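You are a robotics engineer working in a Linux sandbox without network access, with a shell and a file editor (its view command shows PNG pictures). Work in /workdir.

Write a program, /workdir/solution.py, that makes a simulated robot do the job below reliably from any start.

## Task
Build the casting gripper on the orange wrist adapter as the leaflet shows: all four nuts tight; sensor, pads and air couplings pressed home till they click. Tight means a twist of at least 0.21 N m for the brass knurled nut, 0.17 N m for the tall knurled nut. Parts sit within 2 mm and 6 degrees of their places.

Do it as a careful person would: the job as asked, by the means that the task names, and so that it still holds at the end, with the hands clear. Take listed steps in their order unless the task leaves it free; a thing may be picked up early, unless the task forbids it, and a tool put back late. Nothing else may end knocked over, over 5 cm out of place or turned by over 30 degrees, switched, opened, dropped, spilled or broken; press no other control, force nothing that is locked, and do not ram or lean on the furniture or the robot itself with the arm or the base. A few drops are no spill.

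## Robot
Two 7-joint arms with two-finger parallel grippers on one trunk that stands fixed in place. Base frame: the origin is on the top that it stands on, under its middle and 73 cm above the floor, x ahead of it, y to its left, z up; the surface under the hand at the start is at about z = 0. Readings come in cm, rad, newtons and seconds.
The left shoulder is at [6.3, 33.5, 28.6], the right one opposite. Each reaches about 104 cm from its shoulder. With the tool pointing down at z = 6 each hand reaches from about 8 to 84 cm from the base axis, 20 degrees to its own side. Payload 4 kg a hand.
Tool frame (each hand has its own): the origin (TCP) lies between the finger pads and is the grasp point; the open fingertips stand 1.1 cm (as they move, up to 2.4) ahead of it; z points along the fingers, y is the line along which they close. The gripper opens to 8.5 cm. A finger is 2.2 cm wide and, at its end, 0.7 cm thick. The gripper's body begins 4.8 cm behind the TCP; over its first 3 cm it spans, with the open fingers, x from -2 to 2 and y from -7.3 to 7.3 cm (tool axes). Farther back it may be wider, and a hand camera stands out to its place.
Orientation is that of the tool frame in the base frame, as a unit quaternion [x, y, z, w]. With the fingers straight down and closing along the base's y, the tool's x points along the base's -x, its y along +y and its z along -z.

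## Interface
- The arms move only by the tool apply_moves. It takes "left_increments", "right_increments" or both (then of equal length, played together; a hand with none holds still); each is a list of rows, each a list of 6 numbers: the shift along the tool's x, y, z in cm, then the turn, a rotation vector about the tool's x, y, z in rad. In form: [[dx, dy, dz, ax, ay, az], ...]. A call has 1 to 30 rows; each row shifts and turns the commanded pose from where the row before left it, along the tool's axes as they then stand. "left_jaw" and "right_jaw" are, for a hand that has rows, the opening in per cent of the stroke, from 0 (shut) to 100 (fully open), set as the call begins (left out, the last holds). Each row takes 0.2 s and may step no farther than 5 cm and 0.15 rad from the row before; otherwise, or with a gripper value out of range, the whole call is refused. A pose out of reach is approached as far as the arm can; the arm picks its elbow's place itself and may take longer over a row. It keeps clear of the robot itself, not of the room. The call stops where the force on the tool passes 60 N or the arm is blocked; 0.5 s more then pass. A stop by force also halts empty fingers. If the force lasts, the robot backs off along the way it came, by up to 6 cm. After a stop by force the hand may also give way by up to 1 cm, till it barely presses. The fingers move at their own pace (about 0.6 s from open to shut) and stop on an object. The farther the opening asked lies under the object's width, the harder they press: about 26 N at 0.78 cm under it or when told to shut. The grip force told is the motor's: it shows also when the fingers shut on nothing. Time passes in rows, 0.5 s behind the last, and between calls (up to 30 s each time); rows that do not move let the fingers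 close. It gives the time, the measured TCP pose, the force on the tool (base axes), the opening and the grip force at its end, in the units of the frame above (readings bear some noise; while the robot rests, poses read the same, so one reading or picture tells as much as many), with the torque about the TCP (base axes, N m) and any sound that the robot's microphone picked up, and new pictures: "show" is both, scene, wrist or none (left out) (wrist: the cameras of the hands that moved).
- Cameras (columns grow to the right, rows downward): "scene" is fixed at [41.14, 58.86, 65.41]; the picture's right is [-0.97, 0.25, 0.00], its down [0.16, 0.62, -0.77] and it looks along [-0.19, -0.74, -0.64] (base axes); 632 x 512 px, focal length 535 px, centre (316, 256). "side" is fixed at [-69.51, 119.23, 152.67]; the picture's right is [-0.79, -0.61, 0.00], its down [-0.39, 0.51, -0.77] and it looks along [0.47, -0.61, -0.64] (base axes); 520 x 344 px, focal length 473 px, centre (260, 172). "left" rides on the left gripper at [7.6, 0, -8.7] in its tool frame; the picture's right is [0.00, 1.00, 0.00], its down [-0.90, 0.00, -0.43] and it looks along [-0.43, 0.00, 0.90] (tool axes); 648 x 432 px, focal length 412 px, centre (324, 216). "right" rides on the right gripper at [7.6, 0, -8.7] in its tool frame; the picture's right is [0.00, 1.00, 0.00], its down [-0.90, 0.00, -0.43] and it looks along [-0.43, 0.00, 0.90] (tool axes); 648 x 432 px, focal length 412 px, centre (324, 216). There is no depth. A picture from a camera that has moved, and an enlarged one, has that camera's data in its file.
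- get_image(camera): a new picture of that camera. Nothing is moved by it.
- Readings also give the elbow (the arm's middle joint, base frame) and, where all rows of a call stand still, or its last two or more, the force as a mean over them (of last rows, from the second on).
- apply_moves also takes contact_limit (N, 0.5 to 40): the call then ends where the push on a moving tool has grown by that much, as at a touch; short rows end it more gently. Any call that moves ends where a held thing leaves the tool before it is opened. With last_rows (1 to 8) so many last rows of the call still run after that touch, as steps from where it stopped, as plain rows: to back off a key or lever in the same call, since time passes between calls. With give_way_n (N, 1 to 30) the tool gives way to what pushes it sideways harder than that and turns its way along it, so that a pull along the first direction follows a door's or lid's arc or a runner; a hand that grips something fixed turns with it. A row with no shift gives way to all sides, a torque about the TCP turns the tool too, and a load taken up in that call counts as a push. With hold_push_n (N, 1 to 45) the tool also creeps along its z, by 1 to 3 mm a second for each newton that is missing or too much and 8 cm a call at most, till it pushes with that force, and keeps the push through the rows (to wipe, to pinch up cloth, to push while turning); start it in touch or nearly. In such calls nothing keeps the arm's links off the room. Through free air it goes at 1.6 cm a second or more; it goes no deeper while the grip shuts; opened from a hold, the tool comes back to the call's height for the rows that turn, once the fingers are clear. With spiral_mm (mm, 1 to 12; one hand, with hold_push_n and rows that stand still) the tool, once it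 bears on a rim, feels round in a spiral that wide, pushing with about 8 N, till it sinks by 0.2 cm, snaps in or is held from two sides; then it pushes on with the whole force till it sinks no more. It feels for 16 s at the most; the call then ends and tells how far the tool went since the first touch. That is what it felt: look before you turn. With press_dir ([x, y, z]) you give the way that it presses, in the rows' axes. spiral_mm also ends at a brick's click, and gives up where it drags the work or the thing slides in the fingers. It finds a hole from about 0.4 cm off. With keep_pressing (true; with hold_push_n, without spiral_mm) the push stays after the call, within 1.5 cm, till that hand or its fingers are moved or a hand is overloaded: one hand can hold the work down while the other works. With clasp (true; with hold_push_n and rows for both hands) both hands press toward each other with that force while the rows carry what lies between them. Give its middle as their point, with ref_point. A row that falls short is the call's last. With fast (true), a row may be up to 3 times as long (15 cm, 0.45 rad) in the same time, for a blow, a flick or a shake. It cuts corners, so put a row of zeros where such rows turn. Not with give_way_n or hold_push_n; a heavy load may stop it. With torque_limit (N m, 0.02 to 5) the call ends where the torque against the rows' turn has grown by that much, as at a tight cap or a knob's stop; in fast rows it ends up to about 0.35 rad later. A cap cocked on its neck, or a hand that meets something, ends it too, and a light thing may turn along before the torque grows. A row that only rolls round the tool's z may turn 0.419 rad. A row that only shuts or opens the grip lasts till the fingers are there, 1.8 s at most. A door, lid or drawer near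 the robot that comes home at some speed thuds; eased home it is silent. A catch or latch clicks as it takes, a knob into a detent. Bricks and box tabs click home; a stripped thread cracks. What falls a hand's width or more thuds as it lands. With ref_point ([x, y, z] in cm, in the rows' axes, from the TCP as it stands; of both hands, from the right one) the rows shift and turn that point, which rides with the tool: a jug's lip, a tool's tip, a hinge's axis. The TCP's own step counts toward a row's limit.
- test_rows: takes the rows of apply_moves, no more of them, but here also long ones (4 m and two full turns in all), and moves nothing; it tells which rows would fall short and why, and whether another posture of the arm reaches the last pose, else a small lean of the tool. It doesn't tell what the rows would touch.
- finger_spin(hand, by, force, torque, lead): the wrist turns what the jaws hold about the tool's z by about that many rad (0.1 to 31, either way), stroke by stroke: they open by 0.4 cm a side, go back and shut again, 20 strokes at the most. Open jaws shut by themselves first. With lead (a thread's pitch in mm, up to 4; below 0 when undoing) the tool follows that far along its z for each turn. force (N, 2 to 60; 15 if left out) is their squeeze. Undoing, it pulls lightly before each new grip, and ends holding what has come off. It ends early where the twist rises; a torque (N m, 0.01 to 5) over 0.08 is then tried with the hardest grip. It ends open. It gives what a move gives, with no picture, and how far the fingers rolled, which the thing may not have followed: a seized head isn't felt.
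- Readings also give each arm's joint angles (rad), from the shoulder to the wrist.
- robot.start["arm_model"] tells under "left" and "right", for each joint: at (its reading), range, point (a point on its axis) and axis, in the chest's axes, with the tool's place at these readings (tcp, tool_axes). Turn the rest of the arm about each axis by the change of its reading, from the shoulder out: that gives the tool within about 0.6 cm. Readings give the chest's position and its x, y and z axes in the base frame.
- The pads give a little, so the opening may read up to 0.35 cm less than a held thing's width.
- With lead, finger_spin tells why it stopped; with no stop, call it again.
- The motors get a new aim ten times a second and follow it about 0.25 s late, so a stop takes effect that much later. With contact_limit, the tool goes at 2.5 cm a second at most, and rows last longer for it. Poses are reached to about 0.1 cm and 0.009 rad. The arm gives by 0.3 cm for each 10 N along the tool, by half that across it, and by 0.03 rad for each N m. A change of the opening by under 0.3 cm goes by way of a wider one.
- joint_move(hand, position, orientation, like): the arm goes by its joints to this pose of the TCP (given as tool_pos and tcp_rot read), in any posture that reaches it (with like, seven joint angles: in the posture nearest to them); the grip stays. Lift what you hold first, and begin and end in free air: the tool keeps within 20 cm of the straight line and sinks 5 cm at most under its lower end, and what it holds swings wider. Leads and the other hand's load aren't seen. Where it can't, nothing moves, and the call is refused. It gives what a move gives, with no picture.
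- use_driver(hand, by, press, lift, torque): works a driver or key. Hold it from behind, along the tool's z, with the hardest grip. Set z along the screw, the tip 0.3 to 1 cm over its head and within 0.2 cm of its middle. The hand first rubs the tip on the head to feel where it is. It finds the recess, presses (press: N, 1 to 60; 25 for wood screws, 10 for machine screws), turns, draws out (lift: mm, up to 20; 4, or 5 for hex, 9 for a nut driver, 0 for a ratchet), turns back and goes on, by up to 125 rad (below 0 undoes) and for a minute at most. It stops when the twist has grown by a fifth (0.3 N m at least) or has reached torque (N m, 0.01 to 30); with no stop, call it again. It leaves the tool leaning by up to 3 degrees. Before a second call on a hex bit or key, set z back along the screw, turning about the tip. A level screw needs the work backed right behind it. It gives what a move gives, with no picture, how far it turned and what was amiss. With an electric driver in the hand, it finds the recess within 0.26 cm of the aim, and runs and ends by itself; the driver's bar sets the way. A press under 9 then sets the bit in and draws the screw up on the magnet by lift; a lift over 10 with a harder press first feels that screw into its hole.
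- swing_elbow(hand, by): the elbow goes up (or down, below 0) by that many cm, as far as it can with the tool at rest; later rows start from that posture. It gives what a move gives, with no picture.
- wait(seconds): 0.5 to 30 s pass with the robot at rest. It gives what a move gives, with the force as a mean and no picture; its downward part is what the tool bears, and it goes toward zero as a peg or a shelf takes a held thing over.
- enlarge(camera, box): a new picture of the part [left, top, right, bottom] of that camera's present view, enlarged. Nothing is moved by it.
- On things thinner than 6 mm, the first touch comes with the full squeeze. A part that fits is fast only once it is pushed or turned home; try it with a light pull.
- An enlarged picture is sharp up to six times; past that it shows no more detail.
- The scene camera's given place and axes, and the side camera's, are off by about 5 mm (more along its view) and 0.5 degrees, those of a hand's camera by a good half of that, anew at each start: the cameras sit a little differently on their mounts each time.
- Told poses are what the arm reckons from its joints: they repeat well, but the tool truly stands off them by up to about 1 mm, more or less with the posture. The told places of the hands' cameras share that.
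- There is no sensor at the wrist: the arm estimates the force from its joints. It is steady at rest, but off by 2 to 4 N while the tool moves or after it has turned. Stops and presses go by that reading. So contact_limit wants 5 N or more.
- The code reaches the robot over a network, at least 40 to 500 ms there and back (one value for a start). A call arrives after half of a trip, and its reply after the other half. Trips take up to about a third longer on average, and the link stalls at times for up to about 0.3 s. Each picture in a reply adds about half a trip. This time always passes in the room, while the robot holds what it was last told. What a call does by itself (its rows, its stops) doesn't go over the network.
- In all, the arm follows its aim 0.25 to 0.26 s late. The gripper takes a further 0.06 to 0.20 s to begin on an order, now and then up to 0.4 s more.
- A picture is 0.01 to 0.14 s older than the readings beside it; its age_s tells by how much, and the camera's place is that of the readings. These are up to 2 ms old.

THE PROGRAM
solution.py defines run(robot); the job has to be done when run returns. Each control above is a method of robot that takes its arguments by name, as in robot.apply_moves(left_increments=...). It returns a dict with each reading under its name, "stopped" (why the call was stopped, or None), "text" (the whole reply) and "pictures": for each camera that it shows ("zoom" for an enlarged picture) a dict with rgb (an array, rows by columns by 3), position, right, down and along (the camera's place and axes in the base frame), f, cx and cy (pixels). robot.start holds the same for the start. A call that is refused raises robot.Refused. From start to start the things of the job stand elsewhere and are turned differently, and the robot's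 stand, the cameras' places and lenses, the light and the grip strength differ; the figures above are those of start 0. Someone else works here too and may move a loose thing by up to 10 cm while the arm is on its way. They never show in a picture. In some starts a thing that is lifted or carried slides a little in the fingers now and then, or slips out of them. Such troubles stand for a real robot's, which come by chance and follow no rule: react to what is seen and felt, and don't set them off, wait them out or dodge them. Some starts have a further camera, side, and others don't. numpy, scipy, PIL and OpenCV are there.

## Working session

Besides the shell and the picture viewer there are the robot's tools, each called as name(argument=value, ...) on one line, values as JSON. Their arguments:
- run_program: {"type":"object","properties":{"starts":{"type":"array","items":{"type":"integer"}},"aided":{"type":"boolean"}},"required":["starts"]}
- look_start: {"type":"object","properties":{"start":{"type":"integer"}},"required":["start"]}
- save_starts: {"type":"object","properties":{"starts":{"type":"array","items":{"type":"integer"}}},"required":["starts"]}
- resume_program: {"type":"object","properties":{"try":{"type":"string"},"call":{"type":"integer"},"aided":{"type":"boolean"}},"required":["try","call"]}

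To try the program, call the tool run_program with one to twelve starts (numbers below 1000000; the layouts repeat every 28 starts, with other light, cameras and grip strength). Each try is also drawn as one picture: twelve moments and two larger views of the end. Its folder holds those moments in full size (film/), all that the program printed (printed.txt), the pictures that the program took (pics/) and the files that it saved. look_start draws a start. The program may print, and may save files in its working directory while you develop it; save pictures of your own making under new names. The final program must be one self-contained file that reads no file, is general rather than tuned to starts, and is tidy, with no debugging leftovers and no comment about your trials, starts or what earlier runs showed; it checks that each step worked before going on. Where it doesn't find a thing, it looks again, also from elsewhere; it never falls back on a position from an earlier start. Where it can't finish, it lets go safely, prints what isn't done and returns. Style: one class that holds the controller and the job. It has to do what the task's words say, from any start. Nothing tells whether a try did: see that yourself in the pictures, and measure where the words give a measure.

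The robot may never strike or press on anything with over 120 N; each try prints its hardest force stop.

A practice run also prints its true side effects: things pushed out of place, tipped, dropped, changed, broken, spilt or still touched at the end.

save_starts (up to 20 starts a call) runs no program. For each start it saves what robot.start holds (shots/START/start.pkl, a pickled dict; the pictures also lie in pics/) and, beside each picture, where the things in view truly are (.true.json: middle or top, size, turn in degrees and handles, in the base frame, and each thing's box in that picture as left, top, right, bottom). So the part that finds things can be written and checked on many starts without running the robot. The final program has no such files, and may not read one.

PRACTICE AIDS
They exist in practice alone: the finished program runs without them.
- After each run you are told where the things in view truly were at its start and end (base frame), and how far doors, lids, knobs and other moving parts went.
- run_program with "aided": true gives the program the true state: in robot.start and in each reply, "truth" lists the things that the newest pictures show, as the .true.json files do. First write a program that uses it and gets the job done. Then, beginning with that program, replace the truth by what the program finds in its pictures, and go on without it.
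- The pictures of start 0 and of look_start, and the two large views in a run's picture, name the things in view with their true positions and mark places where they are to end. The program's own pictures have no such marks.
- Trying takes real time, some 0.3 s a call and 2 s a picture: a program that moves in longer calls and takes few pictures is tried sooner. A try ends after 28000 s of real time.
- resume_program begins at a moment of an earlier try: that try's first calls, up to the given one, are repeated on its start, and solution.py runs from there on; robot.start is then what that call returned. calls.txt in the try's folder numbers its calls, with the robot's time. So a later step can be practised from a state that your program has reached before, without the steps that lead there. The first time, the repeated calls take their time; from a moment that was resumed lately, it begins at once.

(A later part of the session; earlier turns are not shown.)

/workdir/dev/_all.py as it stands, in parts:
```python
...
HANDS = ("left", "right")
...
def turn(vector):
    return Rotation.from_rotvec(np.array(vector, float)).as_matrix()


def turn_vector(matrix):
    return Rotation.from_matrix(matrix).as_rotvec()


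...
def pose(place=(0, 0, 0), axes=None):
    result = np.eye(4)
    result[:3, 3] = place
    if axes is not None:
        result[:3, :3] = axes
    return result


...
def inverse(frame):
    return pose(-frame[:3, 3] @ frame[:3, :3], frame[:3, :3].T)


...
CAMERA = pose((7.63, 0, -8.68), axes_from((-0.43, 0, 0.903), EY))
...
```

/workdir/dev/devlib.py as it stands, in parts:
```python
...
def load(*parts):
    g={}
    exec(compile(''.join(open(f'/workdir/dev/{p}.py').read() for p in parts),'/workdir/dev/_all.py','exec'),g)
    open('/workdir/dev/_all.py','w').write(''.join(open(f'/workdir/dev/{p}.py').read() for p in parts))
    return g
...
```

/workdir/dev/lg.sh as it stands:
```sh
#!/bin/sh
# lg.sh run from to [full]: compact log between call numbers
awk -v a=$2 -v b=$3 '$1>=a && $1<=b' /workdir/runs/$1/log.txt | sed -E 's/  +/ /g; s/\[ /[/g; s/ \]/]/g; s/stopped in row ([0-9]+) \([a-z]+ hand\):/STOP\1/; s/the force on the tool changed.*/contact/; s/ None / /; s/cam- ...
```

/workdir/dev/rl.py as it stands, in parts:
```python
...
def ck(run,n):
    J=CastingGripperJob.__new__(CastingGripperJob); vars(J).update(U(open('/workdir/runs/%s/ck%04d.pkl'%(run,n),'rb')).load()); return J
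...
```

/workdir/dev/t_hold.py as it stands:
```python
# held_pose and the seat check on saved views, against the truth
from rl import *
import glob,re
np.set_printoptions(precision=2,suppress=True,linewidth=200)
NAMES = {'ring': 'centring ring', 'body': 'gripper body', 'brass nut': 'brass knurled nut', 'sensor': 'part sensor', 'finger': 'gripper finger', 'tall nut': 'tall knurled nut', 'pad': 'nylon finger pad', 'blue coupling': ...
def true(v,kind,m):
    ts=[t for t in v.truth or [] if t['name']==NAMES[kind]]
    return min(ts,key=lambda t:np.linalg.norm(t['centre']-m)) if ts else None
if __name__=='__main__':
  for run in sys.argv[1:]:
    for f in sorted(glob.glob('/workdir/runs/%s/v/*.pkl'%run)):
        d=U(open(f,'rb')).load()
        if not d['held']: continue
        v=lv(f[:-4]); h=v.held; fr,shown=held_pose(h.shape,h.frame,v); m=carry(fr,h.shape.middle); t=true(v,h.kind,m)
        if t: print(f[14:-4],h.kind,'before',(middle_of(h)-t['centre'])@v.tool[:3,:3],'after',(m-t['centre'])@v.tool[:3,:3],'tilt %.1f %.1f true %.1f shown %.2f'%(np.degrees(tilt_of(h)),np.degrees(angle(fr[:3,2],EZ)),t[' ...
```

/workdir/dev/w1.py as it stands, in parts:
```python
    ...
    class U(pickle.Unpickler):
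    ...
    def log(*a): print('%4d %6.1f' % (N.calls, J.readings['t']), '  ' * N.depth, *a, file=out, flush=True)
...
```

View /workdir/pics/ring28.png

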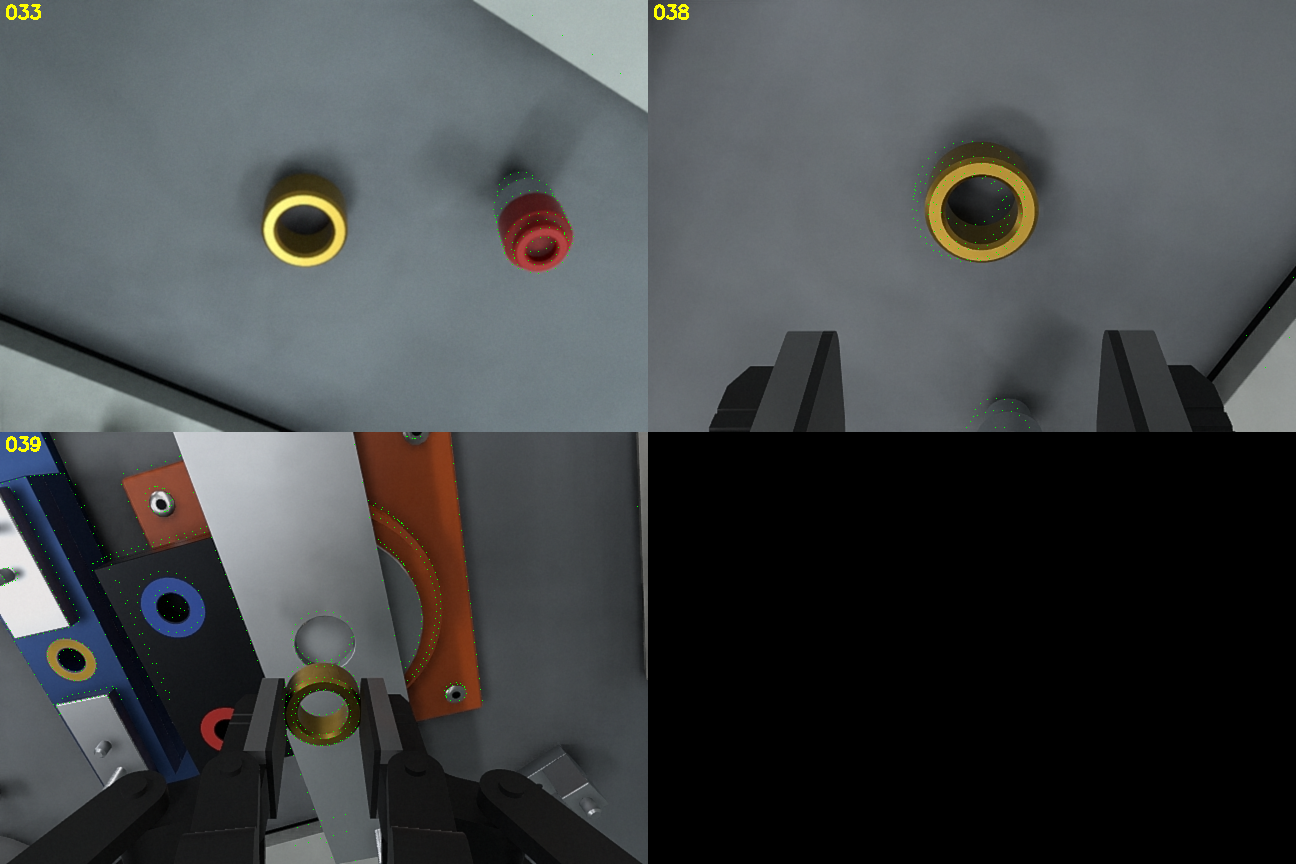

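```bash
cd /workdir/dev; cat > t_cal.py <<'EOF'
from t_hold import *
for run in sys.argv[1:]:
    L=open('/workdir/runs/%s/log.txt'%run).read()
    looks=re.findall(r'look (\w) v(\d+) cam-tcp \[(.*?)\]',L)
    cks=sorted(glob.glob('/workdir/runs/%s/ck*.pkl'%run)); J=ck(run,int(cks[0][-8:-4]))
    for h in HANDS:
        A=[];b=[];bs=[np.zeros(3)]
        raw=ck(run,int(cks[-1][-8:-4])).errors[h].biases[1:]
        for (hh,n,d),r in zip([l for l in looks if l[0]==h[0]],raw):
            t=U(open('/workdir/runs/%s/v/%s.pkl'%(run,n),'rb')).load()['tool']
            A.append(np.hstack([np.eye(3),t[:3,:3]])); b.append(r)
        A=np.vstack(A);b=np.hstack(b); x=np.linalg.solve(A.T@A+.3*np.eye(6),A.T@b); e=J.errors[h]
        print(run,h,len(b)//3,'world',x[:3],'tool',x[3:],'res',(b-A@x).reshape(-1,3).std(0),'| mount',e.mount[:3,3],(1000*turn_vector(e.mount[:3,:3])).round(),'off',e.offset)
EOF
python3 t_cal.py 014_start28 014_start39 014_start49 014_start54 013_start11 013_start12 013_start21 013_start26
```

```text
014_start28 left 15 world [ 0.06  0.05 -0.02] tool [-0.   -0.01  0.01] res [0.02 0.01 0.02] | mount [ 0.16 -0.05 -0.43] [2. 3. 1.] off [0.   0.01 0.05]
014_start28 right 106 world [ 0.03 -0.07  0.04] tool [ 0.12 -0.01  0.06] res [0.03 0.03 0.03] | mount [0.06 0.58 0.06] [8. 1. 1.] off [-0.   -0.01  0.1 ]
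014_start39 left 39 world [-0.08  0.04 -0.01] tool [-0.    0.01  0.02] res [0.02 0.02 0.02] | mount [ 0.07 -0.12  0.09] [-5.  6.  1.] off [0.04 0.03 0.07]
014_start39 right 51 world [0.04 0.05 0.03] tool [-0.01  0.   -0.01] res [0.03 0.02 0.03] | mount [0.24 0.04 0.07] [ 0. -3.  2.] off [-0.04 -0.03 -0.02]
014_start49 left 37 world [-0.02  0.09 -0.03] tool [-0.   -0.02  0.01] res [0.02 0.02 0.02] | mount [-0.35  0.2   0.35] [-6.  1. -4.] off [ 0.04 -0.04 -0.03]
014_start49 right 56 world [ 0.07 -0.    0.05] tool [-0.   -0.02  0.01] res [0.02 0.02 0.02] | mount [ 0.04 -0.36  0.34] [1. 2. 2.] off [-0.04  0.04 -0.  ]
014_start54 left 40 world [-0.07 -0.07 -0.04] tool [-0.01 -0.    0.  ] res [0.02 0.02 0.02] | mount [ 0.18 -0.2   0.25] [-1.  5.  5.] off [-0.01  0.09  0.06]
014_start54 right 46 world [-0.03  0.06  0.05] tool [ 0. -0. -0.] res [0.03 0.03 0.02] | mount [-0.08 -0.19  0.14] [-2.  1.  2.] off [ 0.01 -0.09 -0.01]
013_start11 left 44 world [-0.05  0.09 -0.03] tool [-0.01  0.    0.02] res [0.02 0.03 0.02] | mount [0.03 0.25 0.49] [-2. -3. 11.] off [ 0.06 -0.02  0.01]
013_start11 right 48 world [0.09 0.03 0.05] tool [-0.  0. -0.] res [0.03 0.03 0.03] | mount [-0.2   0.03  0.04] [-2.  2. -2.] off [-0.06  0.02  0.  ]
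013_start12 left 74 world [ 0.1   0.02 -0.05] tool [-0. -0. -0.] res [0.02 0.02 0.02] | mount [ 0.16 -0.21  0.64] [-0. -3.  1.] off [-0.01 -0.03 -0.02]
013_start12 right 209 world [-0.01 -0.1   0.07] tool [-0.    0.    0.01] res [0.02 0.02 0.02] | mount [ 0.16 -0.19 -0.05] [4. 2. 4.] off [0.01 0.03 0.18]
013_start21 left 52 world [ 0.1  -0.02 -0.02] tool [-0.   -0.02  0.01] res [0.03 0.02 0.03] | mount [ 0.07 -0.39 -0.78] [-2.  1. -2.] off [-0.03  0.01  0.07]
013_start21 right 109 world [-0.01 -0.06  0.05] tool [-0.   -0.02  0.01] res [0.02 0.02 0.02] | mount [-0.23  0.11  0.04] [-5.  2. -4.] off [ 0.03 -0.01 -0.04]
013_start26 left 100 world [ 0.08  0.07 -0.03] tool [0.   0.01 0.02] res [0.02 0.03 0.03] | mount [0.07 0.04 0.6 ] [ 3. -3.  2.] off [-0.03 -0.08  0.02]
013_start26 right 133 world [ 0.05 -0.08  0.05] tool [-0.    0.01 -0.01] res [0.03 0.03 0.03] | mount [0.34 0.05 0.23] [-2.  1.  4.] off [ 0.03  0.08 -0.  ]
```

```bash
cd /workdir/dev; python3 - <<'EOF'
from rl import *
np.set_printoptions(precision=3,suppress=True,linewidth=200)
R=[]
for n in range(40):
    s=pickle.load(open(f'/workdir/shots/{n}/start.pkl','rb'))
    for h in HANDS:
        T=pose(s[h+'_tool_pos'],Rotation.from_quat(s[h+'_tcp_rot']).as_matrix()); p=s['pictures'][h]
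        C=pose(p['position'],np.column_stack([p[k] for k in ('right','down','along')])); C[:3,:3]=turn(turn_vector(C[:3,:3]))
        D=inverse(T)@C@inverse(CAMERA); R.append([n,h=='right',*D[:3,3],*(1000*turn_vector(D[:3,:3]))])
R=np.array(R); print(R[:,2:].mean(0),R[:,2:].std(0)); print(R[np.argsort(-np.linalg.norm(R[:,5:],axis=1))[:6]]); print(R[R[:,0]==28])
L=open('/workdir/runs/014_start28/log.txt').read()
raw=ck('014_start28',int(sorted(glob.glob('/workdir/runs/014_start28/ck*.pkl'))[-1][-8:-4])).errors['right'].biases[1:] if 0 else None
EOF
grep -E "look r" /workdir/runs/014_start28/log.txt | awk '{print $5,$7,$8,$9,$10}' | tr -d '[]' | sed -n '20,70p' | paste - - - - | column -t | head -14; ls /workdir/runs/014_start28/pics | head -5; cat /workdir/runs/014_start28/pics/$(ls /workdir/runs/014_start28/pics | grep json | sed -n 9p) | head -c 600
```

```text
[-0.002  0.002 -0.004  0.364 -0.457  0.129] [0.065 0.072 0.056 0.76  1.124 1.054]
[[21.     1.     0.01  -0.058 -0.066  0.772 -3.442  1.481]
 [33.     1.     0.057  0.048 -0.026  2.244 -0.851 -2.793]
 [21.     0.    -0.123 -0.074  0.05   0.298 -2.636  1.485]
 [31.     0.     0.08   0.095  0.055  0.401 -2.604 -0.946]
 [10.     0.    -0.069  0.045  0.023  1.744 -2.188 -0.017]
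 [35.     0.     0.008 -0.061  0.041  0.785 -2.502  0.539]]
[[28.     0.    -0.094  0.068  0.054  0.984 -0.163  2.083]
 [28.     1.     0.111 -0.08   0.032  0.193  0.929  2.406]]
000_left.json
000_left.png
000_right.json
000_right.png
000_scene.json
{"position": [28.63, -6.94, 44.93], "right": [-1.0, -0.0012, -0.0003], "down": [-0.0012, 0.9697, 0.2442], "along": [-0.0, 0.2442, -0.9697], "f": 412.0, "cx": 324.0, "cy": 216.0, "age_s": 0.055}bash: column: command not found
```

```bash
cd /workdir/dev; python3 - <<'EOF'
from t_hold import *
run='014_start28'
L=open('/workdir/runs/%s/log.txt'%run).read()
looks=[l for l in re.findall(r'look (\w) v(\d+) cam-tcp \[(.*?)\]',L) if l[0]=='r']
cks=sorted(glob.glob('/workdir/runs/%s/ck*.pkl'%run))
raw=ck(run,int(cks[-1][-8:-4])).errors['right'].biases[1:]
for (h,n,d),r in list(zip(looks,raw))[:30]:
    v=U(open('/workdir/runs/%s/v/%s.pkl'%(run,n),'rb')).load(); t=v['tool']
    print(n,r,'x axis',t[:3,0],'z',t[:3,2],'at',t[:3,3].round(),'f',round(v['f']))
EOF
python3 -c "
import pickle;s=pickle.load(open('/workdir/shots/28/start.pkl','rb'));print(s['text'][:1500])" | grep -i -E "ride|camera" | cut -c1-600
```

```text
001 [ 0.07  0.03 -0.02] x axis [0.   0.98 0.2 ] z [-0.    0.2  -0.98] at [ 36. -19.  36.] f 412
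002 [ 0.01 -0.   -0.06] x axis [-0.41  0.91 -0.1 ] z [ 0.04 -0.09 -0.99] at [ 35. -19.  16.] f 412
003 [ 0.13 -0.04 -0.01] x axis [ 0.88  0.47 -0.1 ] z [-0.09 -0.05 -1.  ] at [ 34. -18.  16.] f 412
004 [ 0.13 -0.18 -0.03] x axis [ 0.53 -0.84 -0.1 ] z [-0.06  0.08 -0.99] at [ 34. -17.  16.] f 412
005 [ 0.01 -0.16  0.02] x axis [ 0.   -0.98  0.2 ] z [ 0.   -0.2  -0.98] at [29. -1. 35.] f 412
006 [-0.03 -0.19  0.  ] x axis [-0.   -0.98  0.19] z [-0.   -0.19 -0.98] at [ 29. -15.  35.] f 412
007 [ 0.09 -0.17  0.03] x axis [-0.   -0.98  0.2 ] z [ 0.   -0.2  -0.98] at [ 29. -29.  35.] f 412
008 [ 0.03 -0.22  0.12] x axis [ 0.   -0.98  0.2 ] z [ 0.   -0.2  -0.98] at [ 29. -43.  35.] f 412
009 [ 0.03 -0.21  0.02] x axis [-0.   -0.98  0.2 ] z [ 0.   -0.2  -0.98] at [ 29. -57.  35.] f 412
015 [-0.02 -0.18  0.01] x axis [-0.5  -0.87  0.  ] z [-0. -0. -1.] at [ 22. -18.  29.] f 504
017 [ 0.13 -0.07 -0.01] x axis [ 0.88  0.   -0.48] z [-0.48  0.   -0.88] at [ 16. -42.  13.] f 777
018 [ 0.07 -0.04 -0.06] x axis [ 0.44 -0.76 -0.48] z [-0.24  0.42 -0.88] at [ 14. -46.  13.] f 781
019 [ 0.03  0.04 -0.03] x axis [-0.    0.97 -0.25] z [-0.01 -0.25 -0.97] at [ 26. -38.  15.] f 778
020 [ 0.1  -0.08  0.06] x axis [ 0.84 -0.49 -0.25] z [-0.21  0.12 -0.97] at [ 27. -40.  15.] f 777
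021 [-0.01  0.02 -0.02] x axis [-0.    0.97 -0.25] z [ 0.   -0.25 -0.97] at [ 30. -46.  15.] f 777
023 [ 0.07  0.01 -0.07] x axis [ 0.84  0.48 -0.25] z [-0.22 -0.12 -0.97] at [ 37. -47.  16.] f 777
024 [ 0.05 -0.17 -0.06] x axis [ 0.48 -0.84 -0.25] z [-0.13  0.22 -0.97] at [ 36. -49.  16.] f 781
025 [ 0.08 -0.17 -0.04] x axis [-0.   -0.88 -0.48] z [-0.    0.48 -0.88] at [ 36. -35.  13.] f 777
026 [ 0.06  0.05 -0.06] x axis [ 0.48  0.84 -0.25] z [-0.12 -0.22 -0.97] at [ 41. -21.  15.] f 781
027 [ 0.05 -0.14 -0.05] x axis [ 0.   -0.88 -0.48] z [ 0.    0.48 -0.88] at [ 31. -28.  14.] f 777
028 [ 0.1  -0.1  -0.08] x axis [ 0.48 -0.84 -0.25] z [-0.12  0.22 -0.97] at [ 19. -14.  14.] f 781
029 [ 0.05 -0.06 -0.07] x axis [ 0.76  0.44 -0.48] z [-0.42 -0.25 -0.88] at [ 15. -23.  13.] f 781
030 [ 0.07  0.   -0.02] x axis [ 0.48  0.84 -0.25] z [-0.13 -0.22 -0.97] at [ 21. -54.  14.] f 781
036 [-0.09  0.03 -0.01] x axis [-0.69  0.7   0.17] z [-0.12  0.12 -0.99] at [ 44. -27.  11.] f 560
037 [ 0.23 -0.09  0.08] x axis [0.87 0.5  0.04] z [ 0.04  0.02 -1.  ] at [ 44. -35.  11.] f 412
038 [ 0.12 -0.03 -0.08] x axis [ 0.87  0.5  -0.  ] z [-0. -0. -1.] at [36. 22. 10.] f 887
039 [ 0.05  0.06 -0.03] x axis [ 0.26  0.97 -0.01] z [-0.   -0.01 -1.  ] at [ 36. -18.  12.] f 412
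040 [ 0.03  0.07 -0.02] x axis [ 0.01  1.   -0.02] z [ 0.01 -0.02 -1.  ] at [ 36. -18.  13.] f 412
041 [-0.06 -0.01 -0.04] x axis [-0.25  0.97 -0.04] z [ 0.03 -0.04 -1.  ] at [ 36. -18.  12.] f 412
042 [-0.06 -0.18 -0.03] x axis [-0.71 -0.7   0.01] z [-0.   -0.01 -1.  ] at [19. 20. 10.] f 894
```

```bash
cd /workdir; n=$(grep -m1 "! advance" runs/014_start54/log.txt | awk '{print $1}'); dev/lg.sh 014_start54 $((n-32)) $((n+40)) | cut -c1-190
```

```text
 293 762.5 look r v061 
 293 762.5 in hand change [0. -0.01 -0.] [-0.06 0.07 0.] agree [8.8 14.3] est-true [-0.04 -0.42 -0.47] tilt 0.2 true 1 yaw 15.1 true -60.0
 294 765.2 play r 9 {cl'15'} at [30.8 13.74 17.81] F [-2 -1 1] w 2.4 
 295 766.0 play r 1 {cl'15'} at [30.57 13.8 17.72] F [1 0 -1] w 2.4 
 295 766.0 off [-0.06 -0.03 1.79]
 296 768.3 play r 8 {cl'6'} at [30.55 13.86 16.8] F [-1 1 -1] w 2.3 STOP8 contact
 296 768.3 off [-0.09 0.03 0.87]
 297 769.5 HEARD thud
 297 769.5 > run_down right step8:tall nut [30.63 13.43 10.15]/[0.1 14.8]
 299 775.7 play r 20 1.95 {tl'0.65'} at [30.8 13.44 15.42] F [1 -1 0] w 1.95 
 301 789.8 play r 29 1.95 {tl'0.65'} at [30.81 13.41 15.42] F [2 -2 -2] w 1.95 
 303 803.5 play r 29 1.95 {tl'0.65'} at [30.81 13.46 15.39] F [2 -3 -2] w 1.95 
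 305 817.9 play r 29 1.95 {tl'0.65'} at [30.72 13.44 15.39] F [2 -2 -3] w 1.95 
 307 831.8 play r 29 1.95 {tl'0.65'} at [30.84 13.44 15.45] F [0 -3 0] w 1.95 
 309 845.6 play r 28 1.95 {tl'0.65'} at [30.8 13.4 15.45] F [1 -3 -2] w 1.95 
 310 849.5 > tighten right step8:tall nut [30.63 13.43 10.15]/[0.1 14.8]
 312 852.8 spin the jaws are shut, and hold nothing 0.0 0 [0.99 0.66 -0.14 1.44 0.1 1.06 -0.29] [30.83 13.42 15.54] w 0.0
 314 856.5 spin the jaws are shut, and hold nothing 0.0 0 [0.99 0.65 -0.14 1.45 0.1 1.04 -0.3] [30.59 13.35 15.43] w 0.0
 316 860.1 spin the jaws are shut, and hold nothing 0.0 0 [1. 0.65 -0.14 1.45 0.1 1.04 -0.3] [30.62 13.46 15.42] w 0.0
 318 863.9 spin the jaws are shut, and hold nothing 0.0 0 [1. 0.66 -0.14 1.44 0.1 1.06 -0.3] [30.61 13.46 15.54] w 0.0
 318 863.9 < tighten False 
 320 865.2 look r v062 
 322 868.7 look r v063 
 325 875.2 look l v064 
 325 875.2 seen-seat False
 325 875.2 ! advance the tall nut is not fast in its place
 325 875.2 > recover
 325 875.2 > advance step8:tall nut
 325 875.2 > search tall nut
 327 877.9 look l v065 
 329 880.4 look l v066 
 329 880.4 > take_stock [v065,v066]
 333 891.1 look r v067 
 336 901.7 look l v068 
 336 901.7 examined [15.73 16.53 1.3] tall nut@[16.39 16.79 1.01] T80 s13.9 est-true [-0.11 -0.01 0.01] tilt 80.5 true 80 yaw -140.8 true 113.0
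 336 901.7 < plan_for plan(right tall nut@[16.39 16.79 1.01] T80 s13.9 c15 g0.56 tool [14.82 15.95 3.06]/[164.1 -151.7] open 3.9 place [37.7 -5.99 0.01]/[0. 121.8]) cpu 1
 339 910.9 look r v069 
 339 910.9 moved [0.04,0.01] tall nut@[16.39 16.76 1.01] T80 s5.1 est-true [-0.11 -0.04 0.01] tilt 80.1 true 80 yaw -141.2 true 113.0
 341 915.6 play r 2 {cl'9'} at [14.84 15.96 3.12] F [2 1 1] w 3.9 
 343 920.2 play r 9 {cl'20'} at [14.85 15.94 10.61] F [1 -2 -4] w 2.3 
 343 920.2 > put_down right [37.7 -5.99 0.01]/[0. 121.8]
 345 925.5 look r v070 
 345 925.5 in hand change [-0.02 -0.03 -0.] [0.22 0.5 0.47] agree [5.7 11.5] est-true [-0.06 -0.01 0.05] tilt 0.6 true 1 yaw 122.0 true 7.0
 346 929.1 play r 14 {cl'12'} at [38.68 -7.38 4.65] F [0 3 -1] w 2.3 
 346 929.1 off [0.09 0.11 0.62]
 347 931.6 play r 9 {cl'5'} at [38.73 -7.39 4.07] F [0 0 0] w 2.3 STOP9 contact
 347 931.6 off [0.14 0.1 0.04]
 349 934.4 > recover
 349 934.4 > advance step8:tall nut
 349 934.4 < plan_for plan(left tall nut@[37.7 -5.99 1.91] T0 s5.1 c3 g0.69 tool [37.7 -5.99 5.17]/[180. -118.2] open 3.9 place None) 
 352 943.9 look l v071 
 352 943.9 moved [0.15,0.00] tall nut@[37.83 -5.92 1.9] T0 s7.6 est-true [-0.07 -0.02 0.] tilt 0.0 true 0 yaw 121.8 true 8.0
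 354 949.3 play l 2 {cl'9'} at [37.98 -6.03 5.34] F [0 1 2] w 3.9 
 356 953.9 play l 9 {cl'20'} at [37.95 -6.05 12.88] F [0 0 -3] w 2.43 
 358 955.9 look l v072 
 358 955.9 in hand change [-0.04 0. -0.] [0.07 0.71 -0.] agree [3.1 13.7] est-true [-0.04 -0.02 -0.06] tilt 0.9 true 0 yaw 120.0 true 4.0
 359 958.7 play l 9 {cl'15'} at [30.76 13.3 17.32] F [2 0 0] w 2.43 
 360 959.5 play l 1 {cl'15'} at [30.66 13.32 17.36] F [0 0 -1] w 2.43 
 361 960.3 play l 1 {cl'15'} at [30.73 13.35 17.28] F [0 0 -1] w 2.43 
 361 960.3 off [0.01 -0.04 1.78]
 362 962.2 play l 8 {cl'6'} at [30.7 13.42 16.26] F [0 0 1] w 2.43 STOP7 contact
 362 962.2 off [-0.02 0.03 0.76]
 363 963.4 > run_down left step8:tall nut [30.74 13.48 10.14]/[0.1 119.9]
 365 967.7 play l 10 1.95 {tl'0.65'} at [30.7 13.48 15.47] F [3 8 7] w 2.4 
```

```bash
cd /workdir; for n in $(grep "! advance" runs/014_start49/log.txt | awk '{print $1}'); do echo ----; dev/lg.sh 014_start49 $((n-6)) $((n+12)) full | sed -E 's/ q \[[^]]*\]//; s/ Tz [-0-9.]*//; s/ err \[[^]]*\] \[[^]]*\]//' | grep -v "plan_for" | cut -c1-200; done
```

```text
----
 66 138.1 look r v028 
 66 138.1 examined [42.31 -53.44 1.3] brass nut@[42.56 -53.18 1.13] T57 s10.3 est-true [0.06 0.12 -0.07] tilt 56.5 true 53 yaw -113.5 true 100.0
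 66 138.1 adapter [35.83 -17.94 0.]/[0. -0.] missing []
 66 138.1 > clear_adapter
 66 138.1 < clear_adapter True cpu 1
 66 138.1 > advance step0:ring
 66 138.1 > take plan(left ring@[36.88 13.38 2.13] T0 s24.0 c11 g0.62 tool [36.88 13.38 4.49]/[180. -135.] open 3.9 place None)
 67 143.8 play l 7 3.88 at [36.79 13.29 11.99] F [1 0 2] w 3.88 
 68 143.8 look l v029 
 68 143.8 moved [0.00,0.00] ring@[36.88 13.38 2.13] T0 s13.2 est-true [0.08 0.08 0.03] tilt 0.0 true 0 yaw 0.0 true 3.0
 69 144.8 play l 1 at [36.8 13.33 12.01] F [1 -1 2] w 3.88 
 70 148.4 play l 2 {cl'9'} at [36.83 13.31 4.48] F [0 2 0] w 3.88 
 71 149.6 play l 1 0 at [36.81 13.3 4.48] F [0 2 0] w 0.0 
 72 150.8 play l 1 3.88 at [36.81 13.3 4.47] F [0 2 0] w 3.88 
 72 150.8 ! take the left hand did not get hold of the ring
 72 150.8 ! advance the left hand did not get hold of the ring
 72 150.8 > recover
 73 152.3 play l 5 at [36.8 13.3 12.] F [1 1 -1] w 3.88 
 73 152.3 > advance step0:ring
 73 152.3 > search ring
 74 154.1 play l 5 8.50 at [31.68 4.39 28.24] F [0 2 -1] w 8.53 
 75 154.1 look l v030 
 76 157.3 play l 12 8.50 at [45.77 8.12 28.21] F [1 1 2] w 8.53 
 77 157.3 look l v031 
 77 157.3 > take_stock [v030,v031]
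 78 159.4 play l 5 8.50 at [29.22 12.03 15.39] F [2 1 3] w 8.53 
 79 159.4 look l v032 
 79 159.4 examined [28.1 12.82 2.8] ring@[28.05 13.13 2.13] T0 s25.3 est-true [-0.05 0.13 0.03] tilt 0.0 true 0 yaw -0.0 true 4.0
 79 159.4 > take plan(left ring@[28.05 13.13 2.13] T0 s25.3 c11 g0.62 tool [28.05 13.13 4.49]/[180. -15.] open 3.9 place None)
 80 162.7 play l 3 3.88 at [28.04 13.08 12.02] F [1 1 1] w 3.84 
 81 162.7 look l v033 
 81 162.7 moved [0.05,0.00] ring@[28.04 13.09 2.13] T0 s10.8 est-true [-0.06 0.09 0.03] tilt 0.0 true 0 yaw 0.0 true 4.0
 82 163.8 play l 1 at [28. 12.99 12.01] F [3 0 1] w 3.84 
 83 167.4 play l 2 {cl'9'} at [27.98 12.99 4.48] F [-2 -1 0] w 3.84 
 84 168.6 play l 1 0 at [27.98 13.01 4.49] F [-4 -2 0] w 2.44 
----
 162 397.0 play r 16 4.14 at [41.14 -56.39 10.64] F [-2 -4 -1] w 4.2 
 163 397.0 look r v045 
 163 397.0 moved [0.04,0.03] brass nut@[42.54 -53.19 1.15] T55 s4.1 est-true [0.04 0.11 -0.05] tilt 54.9 true 53 yaw -113.6 true 100.0
 164 398.8 play r 1 at [41.08 -56.13 10.77] F [-1 -3 -1] w 4.2 
 165 402.4 play r 2 {cl'9'} at [41.72 -54.71 3.24] F [0 1 0] w 4.2 
 166 403.9 play r 1 0 at [41.76 -54.76 3.25] F [0 1 0] w 2.6 
 167 407.5 play r 9 {cl'20'} at [41.81 -54.74 10.78] F [0 -1 -1] w 2.6 
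 167 407.5 > put_down right [42.81 -57.81 0.09]/[7.4 -89.6]
 168 409.4 HEARD thud
 168 409.4 play r 22 at [41.77 -54.56 31.52] F [0 0 0] w 0.0 EXC
 168 409.4 ! put_down the brass nut slipped out of the right hand
 168 409.4 ! advance the brass nut slipped out of the right hand
 168 409.4 > recover
 168 409.4 > advance step3:brass nut
 168 409.4 > search brass nut
 169 413.9 play r 18 8.50 at [51.51 -47.99 27.9] F [-1 -1 1] w 8.48 
 170 413.9 look r v046 
 171 417.1 play r 12 8.50 at [47.7 -62.06 27.95] F [-1 0 0] w 8.48 
 172 417.1 look r v047 
 172 417.1 > take_stock [v046,v047]
 173 419.7 play r 8 8.50 at [40.58 -54.01 13.65] F [1 -2 2] w 8.48 
 174 419.7 look r v048 
 175 424.1 play r 12 8.50 at [39.1 -52.72 13.81] F [0 0 -1] w 8.48 
 176 424.1 look r v049 
 176 424.1 examined [39.31 -53.94 1.3] brass nut@[39.1 -54.04 1.35] T90 s11.1 est-true [0. 0.06 0.05] tilt 90.0 true 90 yaw 77.4 true -98.0
 176 424.1 > take plan(right brass nut@[39.1 -54.04 1.35] T90 s11.1 c9 g0.62 tool [39.07 -54.34 3.04]/[178. 83.1] open 3.4 place [41.94 -57.44 1.37]/[90. 60.])
 177 428.7 play r 2 3.40 at [39.01 -54.17 10.36] F [-1 0 0] w 3.44 
 178 428.7 look r v050 
 178 428.7 moved [0.05,0.01] brass nut@[39.12 -54.05 1.4] T90 s4.8 est-true [0.02 0.05 0.1] tilt 89.9 true 90 yaw 55.4 true -98.0
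 179 429.7 play r 1 at [39.01 -54.17 10.37] F [-1 -1 1] w 3.44 
 180 433.3 play r 2 {cl'9'} at [38.93 -54.46 2.89] F [1 0 -1] w 3.44 
----
 286 731.3 play r 7 3.90 at [43.95 -35.79 12.68] F [1 0 -2] w 3.88 
 287 731.3 look r v069 
 287 731.3 moved [0.01,0.00] tall nut@[43.92 -35.8 1.9] T0 s7.5 est-true [0.02 -0. 0.] tilt 0.0 true 0 yaw -0.0 true -86.0
 288 732.4 play r 1 at [43.95 -35.83 12.72] F [1 -1 -1] w 3.88 
 289 735.9 play r 2 {cl'9'} at [43.98 -35.85 5.17] F [-1 -1 0] w 3.88 
 290 737.1 play r 1 0 at [43.99 -35.86 5.2] F [-1 -1 0] w 2.48 
 291 740.7 play r 9 {cl'20'} at [43.99 -35.81 12.75] F [-1 0 0] w 2.48 
 291 740.7 > insert right step7:tall nut
 292 742.9 HEARD thud
 292 742.9 play r 10 at [39.07 -27.47 18.81] F [1 1 1] w 0.0 EXC
 292 742.9 ! insert the tall nut slipped out of the right hand
 292 742.9 ! advance the tall nut slipped out of the right hand
 292 742.9 > recover
 293 744.9 play r 6 at [39. -27.35 26.37] F [0 0 1] w 0.0 
 293 744.9 > advance step7:tall nut
 293 744.9 > search tall nut
 294 748.6 play r 15 8.50 at [47.46 -42.33 24.72] F [1 1 3] w 8.48 
 295 748.6 look r v070 
 296 751.2 play r 8 8.50 at [49.42 -27.55 28.26] F [0 0 1] w 8.48 
 297 751.2 look r v071 
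 297 751.2 > take_stock [v070,v071]
 298 755.0 play l 14 8.50 at [35.23 27.21 13.76] F [-3 2 1] w 8.53 
 299 755.0 look l v072 
 299 755.0 examined [33.85 27.31 1.3] nothing
 300 756.9 play l 4 8.50 at [25.31 26.61 13.85] F [-1 2 1] w 8.53 
 301 756.9 look l v073 
 301 756.9 examined [24.1 27.32 1.3] nothing
 302 758.7 play r 3 8.50 at [43.92 -24.61 19.87] F [-1 1 2] w 8.48 
 303 758.7 look r v074 
 303 758.7 examined [39.58 -24.69 2.13] nothing
 304 762.2 play r 11 8.50 at [44.24 -35.82 13.13] F [0 2 3] w 8.48 
```

```bash
cd /workdir; dev/lg.sh 014_start54 282 293 full | sed -E 's/ q \[[^]]*\]//; s/ Tz [-0-9.]*//; s/ err \[[^]]*\] \[[^]]*\]//' | cut -c1-200; grep -h "in hand change" runs/014_start{39,49,54}/log.txt | sed -E 's/  +/ /g; s/\[ /[/g; s/ \]/]/g; s/in hand change//; s/ yaw.*//' | awk '{print}' | cut -c1-130; python3 dev/rl.py 014_start54 tall 59 60 61 72
```

```text
 282 744.7 play l 19 at [35.91 32.99 31.47] F [0 -2 -1] w 3.84 
 283 747.7 play r 12 3.90 at [39.85 -13.85 14.26] F [1 1 0] w 3.87 
 284 747.7 look r v059 
 284 747.7 moved [0.06,0.00] tall nut@[39.88 -13.78 3.41] T0 s7.8 est-true [-0.02 0.02 0.01] tilt 0.0 true 0 yaw -0.0 true -76.0
 285 748.8 play r 1 at [40.02 -13.87 14.29] F [0 2 0] w 3.87 
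 286 752.4 play r 2 {cl'9'} at [39.99 -13.88 6.78] F [0 -1 3] w 3.87 
 287 753.6 play r 1 0 at [39.95 -13.89 6.8] F [0 -1 2] w 2.4 
 288 757.2 play r 9 {cl'20'} at [39.94 -13.84 14.34] F [1 0 -4] w 2.4 
 288 757.2 > insert right step8:tall nut
 288 757.2 > make_way left [..]
 289 759.1 play l 5 at [30.59 49.97 31.5] F [-1 -2 -2] w 3.84 
 290 761.1 play r 7 at [30.96 13.3 21.5] F [1 0 -1] w 2.4 
 291 761.1 look r v060 
 291 761.1 in hand change [-0.42 -0.03 0.5] [0.77 1.37 -0.02] agree [8.9 14.2] est-true [0.03 -0.44 -0.52] tilt 1.7 true 1 yaw 14.8 true -61.0
 292 762.5 play r 1 at [30.79 13.79 21.99] F [2 0 -3] w 2.4 
 293 762.5 look r v061 
 293 762.5 in hand change [0. -0.01 -0.] [-0.06 0.07 0.] agree [8.8 14.3] est-true [-0.04 -0.42 -0.47] tilt 0.2 true 1 yaw 15.1 true -60.0
 293 762.5 seat motion [-0.01 -0.01 -0.05] [-2. 1. -2.]
 293 762.5 > enter right . [30.72 13.4 10.15]/[0.1 14.8]
 106 205.4  [-0.01 -0.01 -0.] [-0.11 0.05 0.] agree [17.1 27.7] est-true [0.03 0.06 -0.07] tilt 0.3 true 0
 120 233.4  [0.01 -0. -0.] [0.5 -0.82 0.07] agree [35.7 50.3] est-true [-0.05 0.1 -0.] tilt 1.2 true 0
 156 276.0  [0.07 0.02 0.03] [0.36 -1.52 0.25] agree [30.7 50.3] est-true [-0.02 0.07 0.07] tilt 1.7 true 1
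 176 309.8  [-0.01 0. -0.] [-0.06 1.19 0.] agree [8.4 13.4] est-true [-0.09 0.05 0.06] tilt 1.4 true 1
 224 525.6  [0. 0.01 0.] [-0.04 1.38 0.] agree [8.2 13.5] est-true [0.01 0.07 0.02] tilt 1.4 true 0
 257 671.9  [-0.01 0. 0.] [-0.26 -0.21 0.06] agree [3.8 7.2] est-true [-0.06 0.07 0.02] tilt 0.7 true 1
 270 697.0  [0.01 -0.01 0.] [0.33 -0.32 -0.] agree [4.1 8.2] est-true [0.01 0.03 -0.02] tilt 0.5 true 1
 289 728.9  [0.03 0.01 -0.] [0.15 -0.74 -0.05] agree [8.9 28.9] est-true [-0.05 -0.01 0.03] tilt 1.2 true 1
 307 761.9  [-0.01 -0. -0.] [0.03 -0.04 -0.18] agree [9.6 28.7] est-true [-0.06 -0. -0.01] tilt 0.2 true 4
 323 794.9  [-0.04 -0.02 -0.] [-0.05 -0.23 -0.] agree [5.4 13.8] est-true [-0.12 -0.04 -0.03] tilt 0.2 true 0
 353 920.5  [-0. 0.01 0.] [0.27 0.08 -0.] agree [3.4 14.5] est-true [-0.11 0.08 -0.04] tilt 0.2 true 3
 385 1071.7  [-0. -0. -0.] [-0.01 0.33 -0.] agree [7.8 13.6] est-true [-0.09 -0.01 -0.04] tilt 0.2 true 0
 402 1101.0  [-0. 0. -0.] [-0.21 -0.24 -0.03] agree [8.5 14.7] est-true [-0.03 -0. -0.07] tilt 0.5 true 0
 426 1137.1  [0. 0.01 -0.] [-0.27 0.98 0.] agree [6.6 16.2] est-true [-0. 0.13 -0.04] tilt 1.0 true 0
 440 1161.9  [0.01 -0.01 0.] [0.06 -0.51 0.] agree [6.9 16.3] est-true [-0.07 0.04 -0.03] tilt 0.9 true 0
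 87 176.3  [-0.02 0.05 -0.] [-0.49 -0.36 0.] agree [14.9 25.7] est-true [0.02 0.13 0.02] tilt 0.7 true 1
 104 208.8  [-0.08 0.04 -0.01] [0.72 -0.55 -0.01] agree [30.4 51.7] est-true [0.07 0.02 0.01] tilt 0.8 true 0
 121 244.9  [-0.03 0.03 -0.] [0.03 0.18 -0.02] agree [8. 11.8] est-true [0.08 -0.06 0.02] tilt 0.7 true 1
 133 267.6  [-0.01 0.01 0.05] [0.41 6.78 -0.02] agree [6.5 10.5] est-true [0.04 0.04 0.04] tilt 6.9 true 5
 184 439.7  [0.01 0.01 0.] [0.31 0. -0.17] agree [3. 7.7] est-true [0.02 0.04 0.14] tilt 90.3 true 90
 196 466.2  [-0.02 0.01 -0.] [0.08 -1.04 0.15] agree [8.3 11.3] est-true [0.06 -0. -0.06] tilt 8.4 true 8
 210 502.3  [-0.01 0.01 0.] [0.26 1.37 -0.] agree [6.8 13.7] est-true [0.05 -0.02 -0.01] tilt 1.3 true 1
 246 653.2  [-0.02 0.01 0.] [0.1 0.07 -0.] agree [4.1 8.6] est-true [0.03 -0.03 -0.05] tilt 0.3 true 0
 263 683.1  [-0.02 0.02 -0.] [0.14 -0.23 -0.05] agree [10.2 20.9] est-true [-0.04 0.05 0.] tilt 0.6 true 0
 276 712.7  [0.01 0.02 -0.] [-0.2 -1.25 0.11] agree [10.4 28.3] est-true [0.06 0.01 0.04] tilt 1.2 true 0
 313 777.5  [0.01 0. 0.] [0.28 0.38 -0.] agree [4.4 14.2] est-true [0.05 0.12 0.01] tilt 0.5 true 0
 347 913.7  [-0. -0. 0.] [0.2 0.03 0.] agree [3.4 12.9] est-true [-0.01 0.04 0.03] tilt 0.3 true 1
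 379 1042.3  [0.05 0.02 0.01] [0.18 -0.64 -0.] agree [6.6 13.7] est-true [0.07 0.1 0.13] tilt 0.7 true 0
 395 1070.1  [-0.03 0.01 -0.] [0.19 0.04 -0.] agree [7.2 13.7] est-true [-0. -0. -0.05] tilt 0.2 true 0
 414 1103.3  [0. 0.02 0.] [-0.29 0.21 -0.] agree [3.9 16.1] est-true [0.03 0.09 -0.] tilt 0.2 true 0
 457 1156.2  [-0.01 0.01 0.] [-0.09 -0.35 0.] agree [5.5 16.2] est-true [0.08 -0. 0.01] tilt 0.5 true 1
 71 140.1  [-0. -0.01 -0.] [0.13 0.04 -0.08] agree [4.6 7.7] est-true [-0.04 0.15 -0.08] tilt 0.2 true 0
 83 167.1  [-0.04 0. -0.01] [-0.85 -0.71 0.19] agree [11. 25.2] est-true [-0.11 0.1 -0.03] tilt 1.4 true 0
 96 198.3  [-0.01 -0.02 0.] [0.05 -0.62 -0.01] agree [13.4 25.2] est-true [-0.07 -0.08 0.05] tilt 0.8 true 0
 130 239.7  [-0.06 -0.02 -0.01] [0.34 -0.55 0.06] agree [42.2 62.7] est-true [-0.07 -0.08 -0.] tilt 1.0 true 0
 143 265.1  [0.01 -0.01 0.] [-0.17 1.24 0.] agree [6.2 11.5] est-true [-0.15 -0.06 -0.02] tilt 0.9 true 0
 176 398.6  [-0. -0.01 0.] [-0.23 1.46 0.] agree [6.4 13.5] est-true [-0.04 -0.02 0.01] tilt 1.3 true 0
 204 526.1  [0.01 -0.01 0.] [-0.04 -0.2 -0.] agree [3.2 7.6] est-true [-0.08 -0.03 -0.03] tilt 0.3 true 0
 222 559.2  [-0.04 -0.01 -0.01] [0.06 0.26 -0.06] agree [11.4 21.1] est-true [-0.06 -0.1 0.02] tilt 0.3 true 1
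 243 602.4  [-0.03 -0.01 -0.] [-0.06 0.46 -0.16] agree [13.2 28.2] est-true [-0.11 -0.03 0.02] tilt 0.5 true 0
 259 632.0  [-0.01 -0.01 0.4] [-0.08 -2.66 -0.] agree [5.8 12.8] est-true [-0.1 -0.01 -0.05] tilt 2.8 true 0
 291 761.1  [-0.42 -0.03 0.5] [0.77 1.37 -0.02] agree [8.9 14.2] est-true [0.03 -0.44 -0.52] tilt 1.7 true 1
 293 762.5  [0. -0.01 -0.] [-0.06 0.07 0.] agree [8.8 14.3] est-true [-0.04 -0.42 -0.47] tilt 0.2 true 1
 345 925.5  [-0.02 -0.03 -0.] [0.22 0.5 0.47] agree [5.7 11.5] est-true [-0.06 -0.01 0.05] tilt 0.6 true 1
 358 955.9  [-0.04 0. -0.] [0.07 0.71 -0.] agree [3.1 13.7] est-true [-0.04 -0.02 -0.06] tilt 0.9 true 0
 392 1086.0  [-0.02 -0.01 -0.] [-0.15 0.04 -0.] agree [9.3 13.2] est-true [-0.04 -0.05 -0.02] tilt 0.1 true 0
 410 1118.6  [-0.02 -0.02 -0.] [0.08 0.07 0.] agree [8.8 13.5] est-true [-0.12 -0.02 0.01] tilt 0.3 true 0
 429 1158.9  [-0. 0.01 0.] [0.07 -0.32 0.] agree [5.4 16.3] est-true [-0.04 0.02 -0.08] tilt 0.3 true 0
 448 1197.7  [0.03 -0.02 0.] [0.13 -0.37 0.] agree [6.5 16.9] est-true [-0.11 -0.03 -0.02] tilt 0.1 true 0
```

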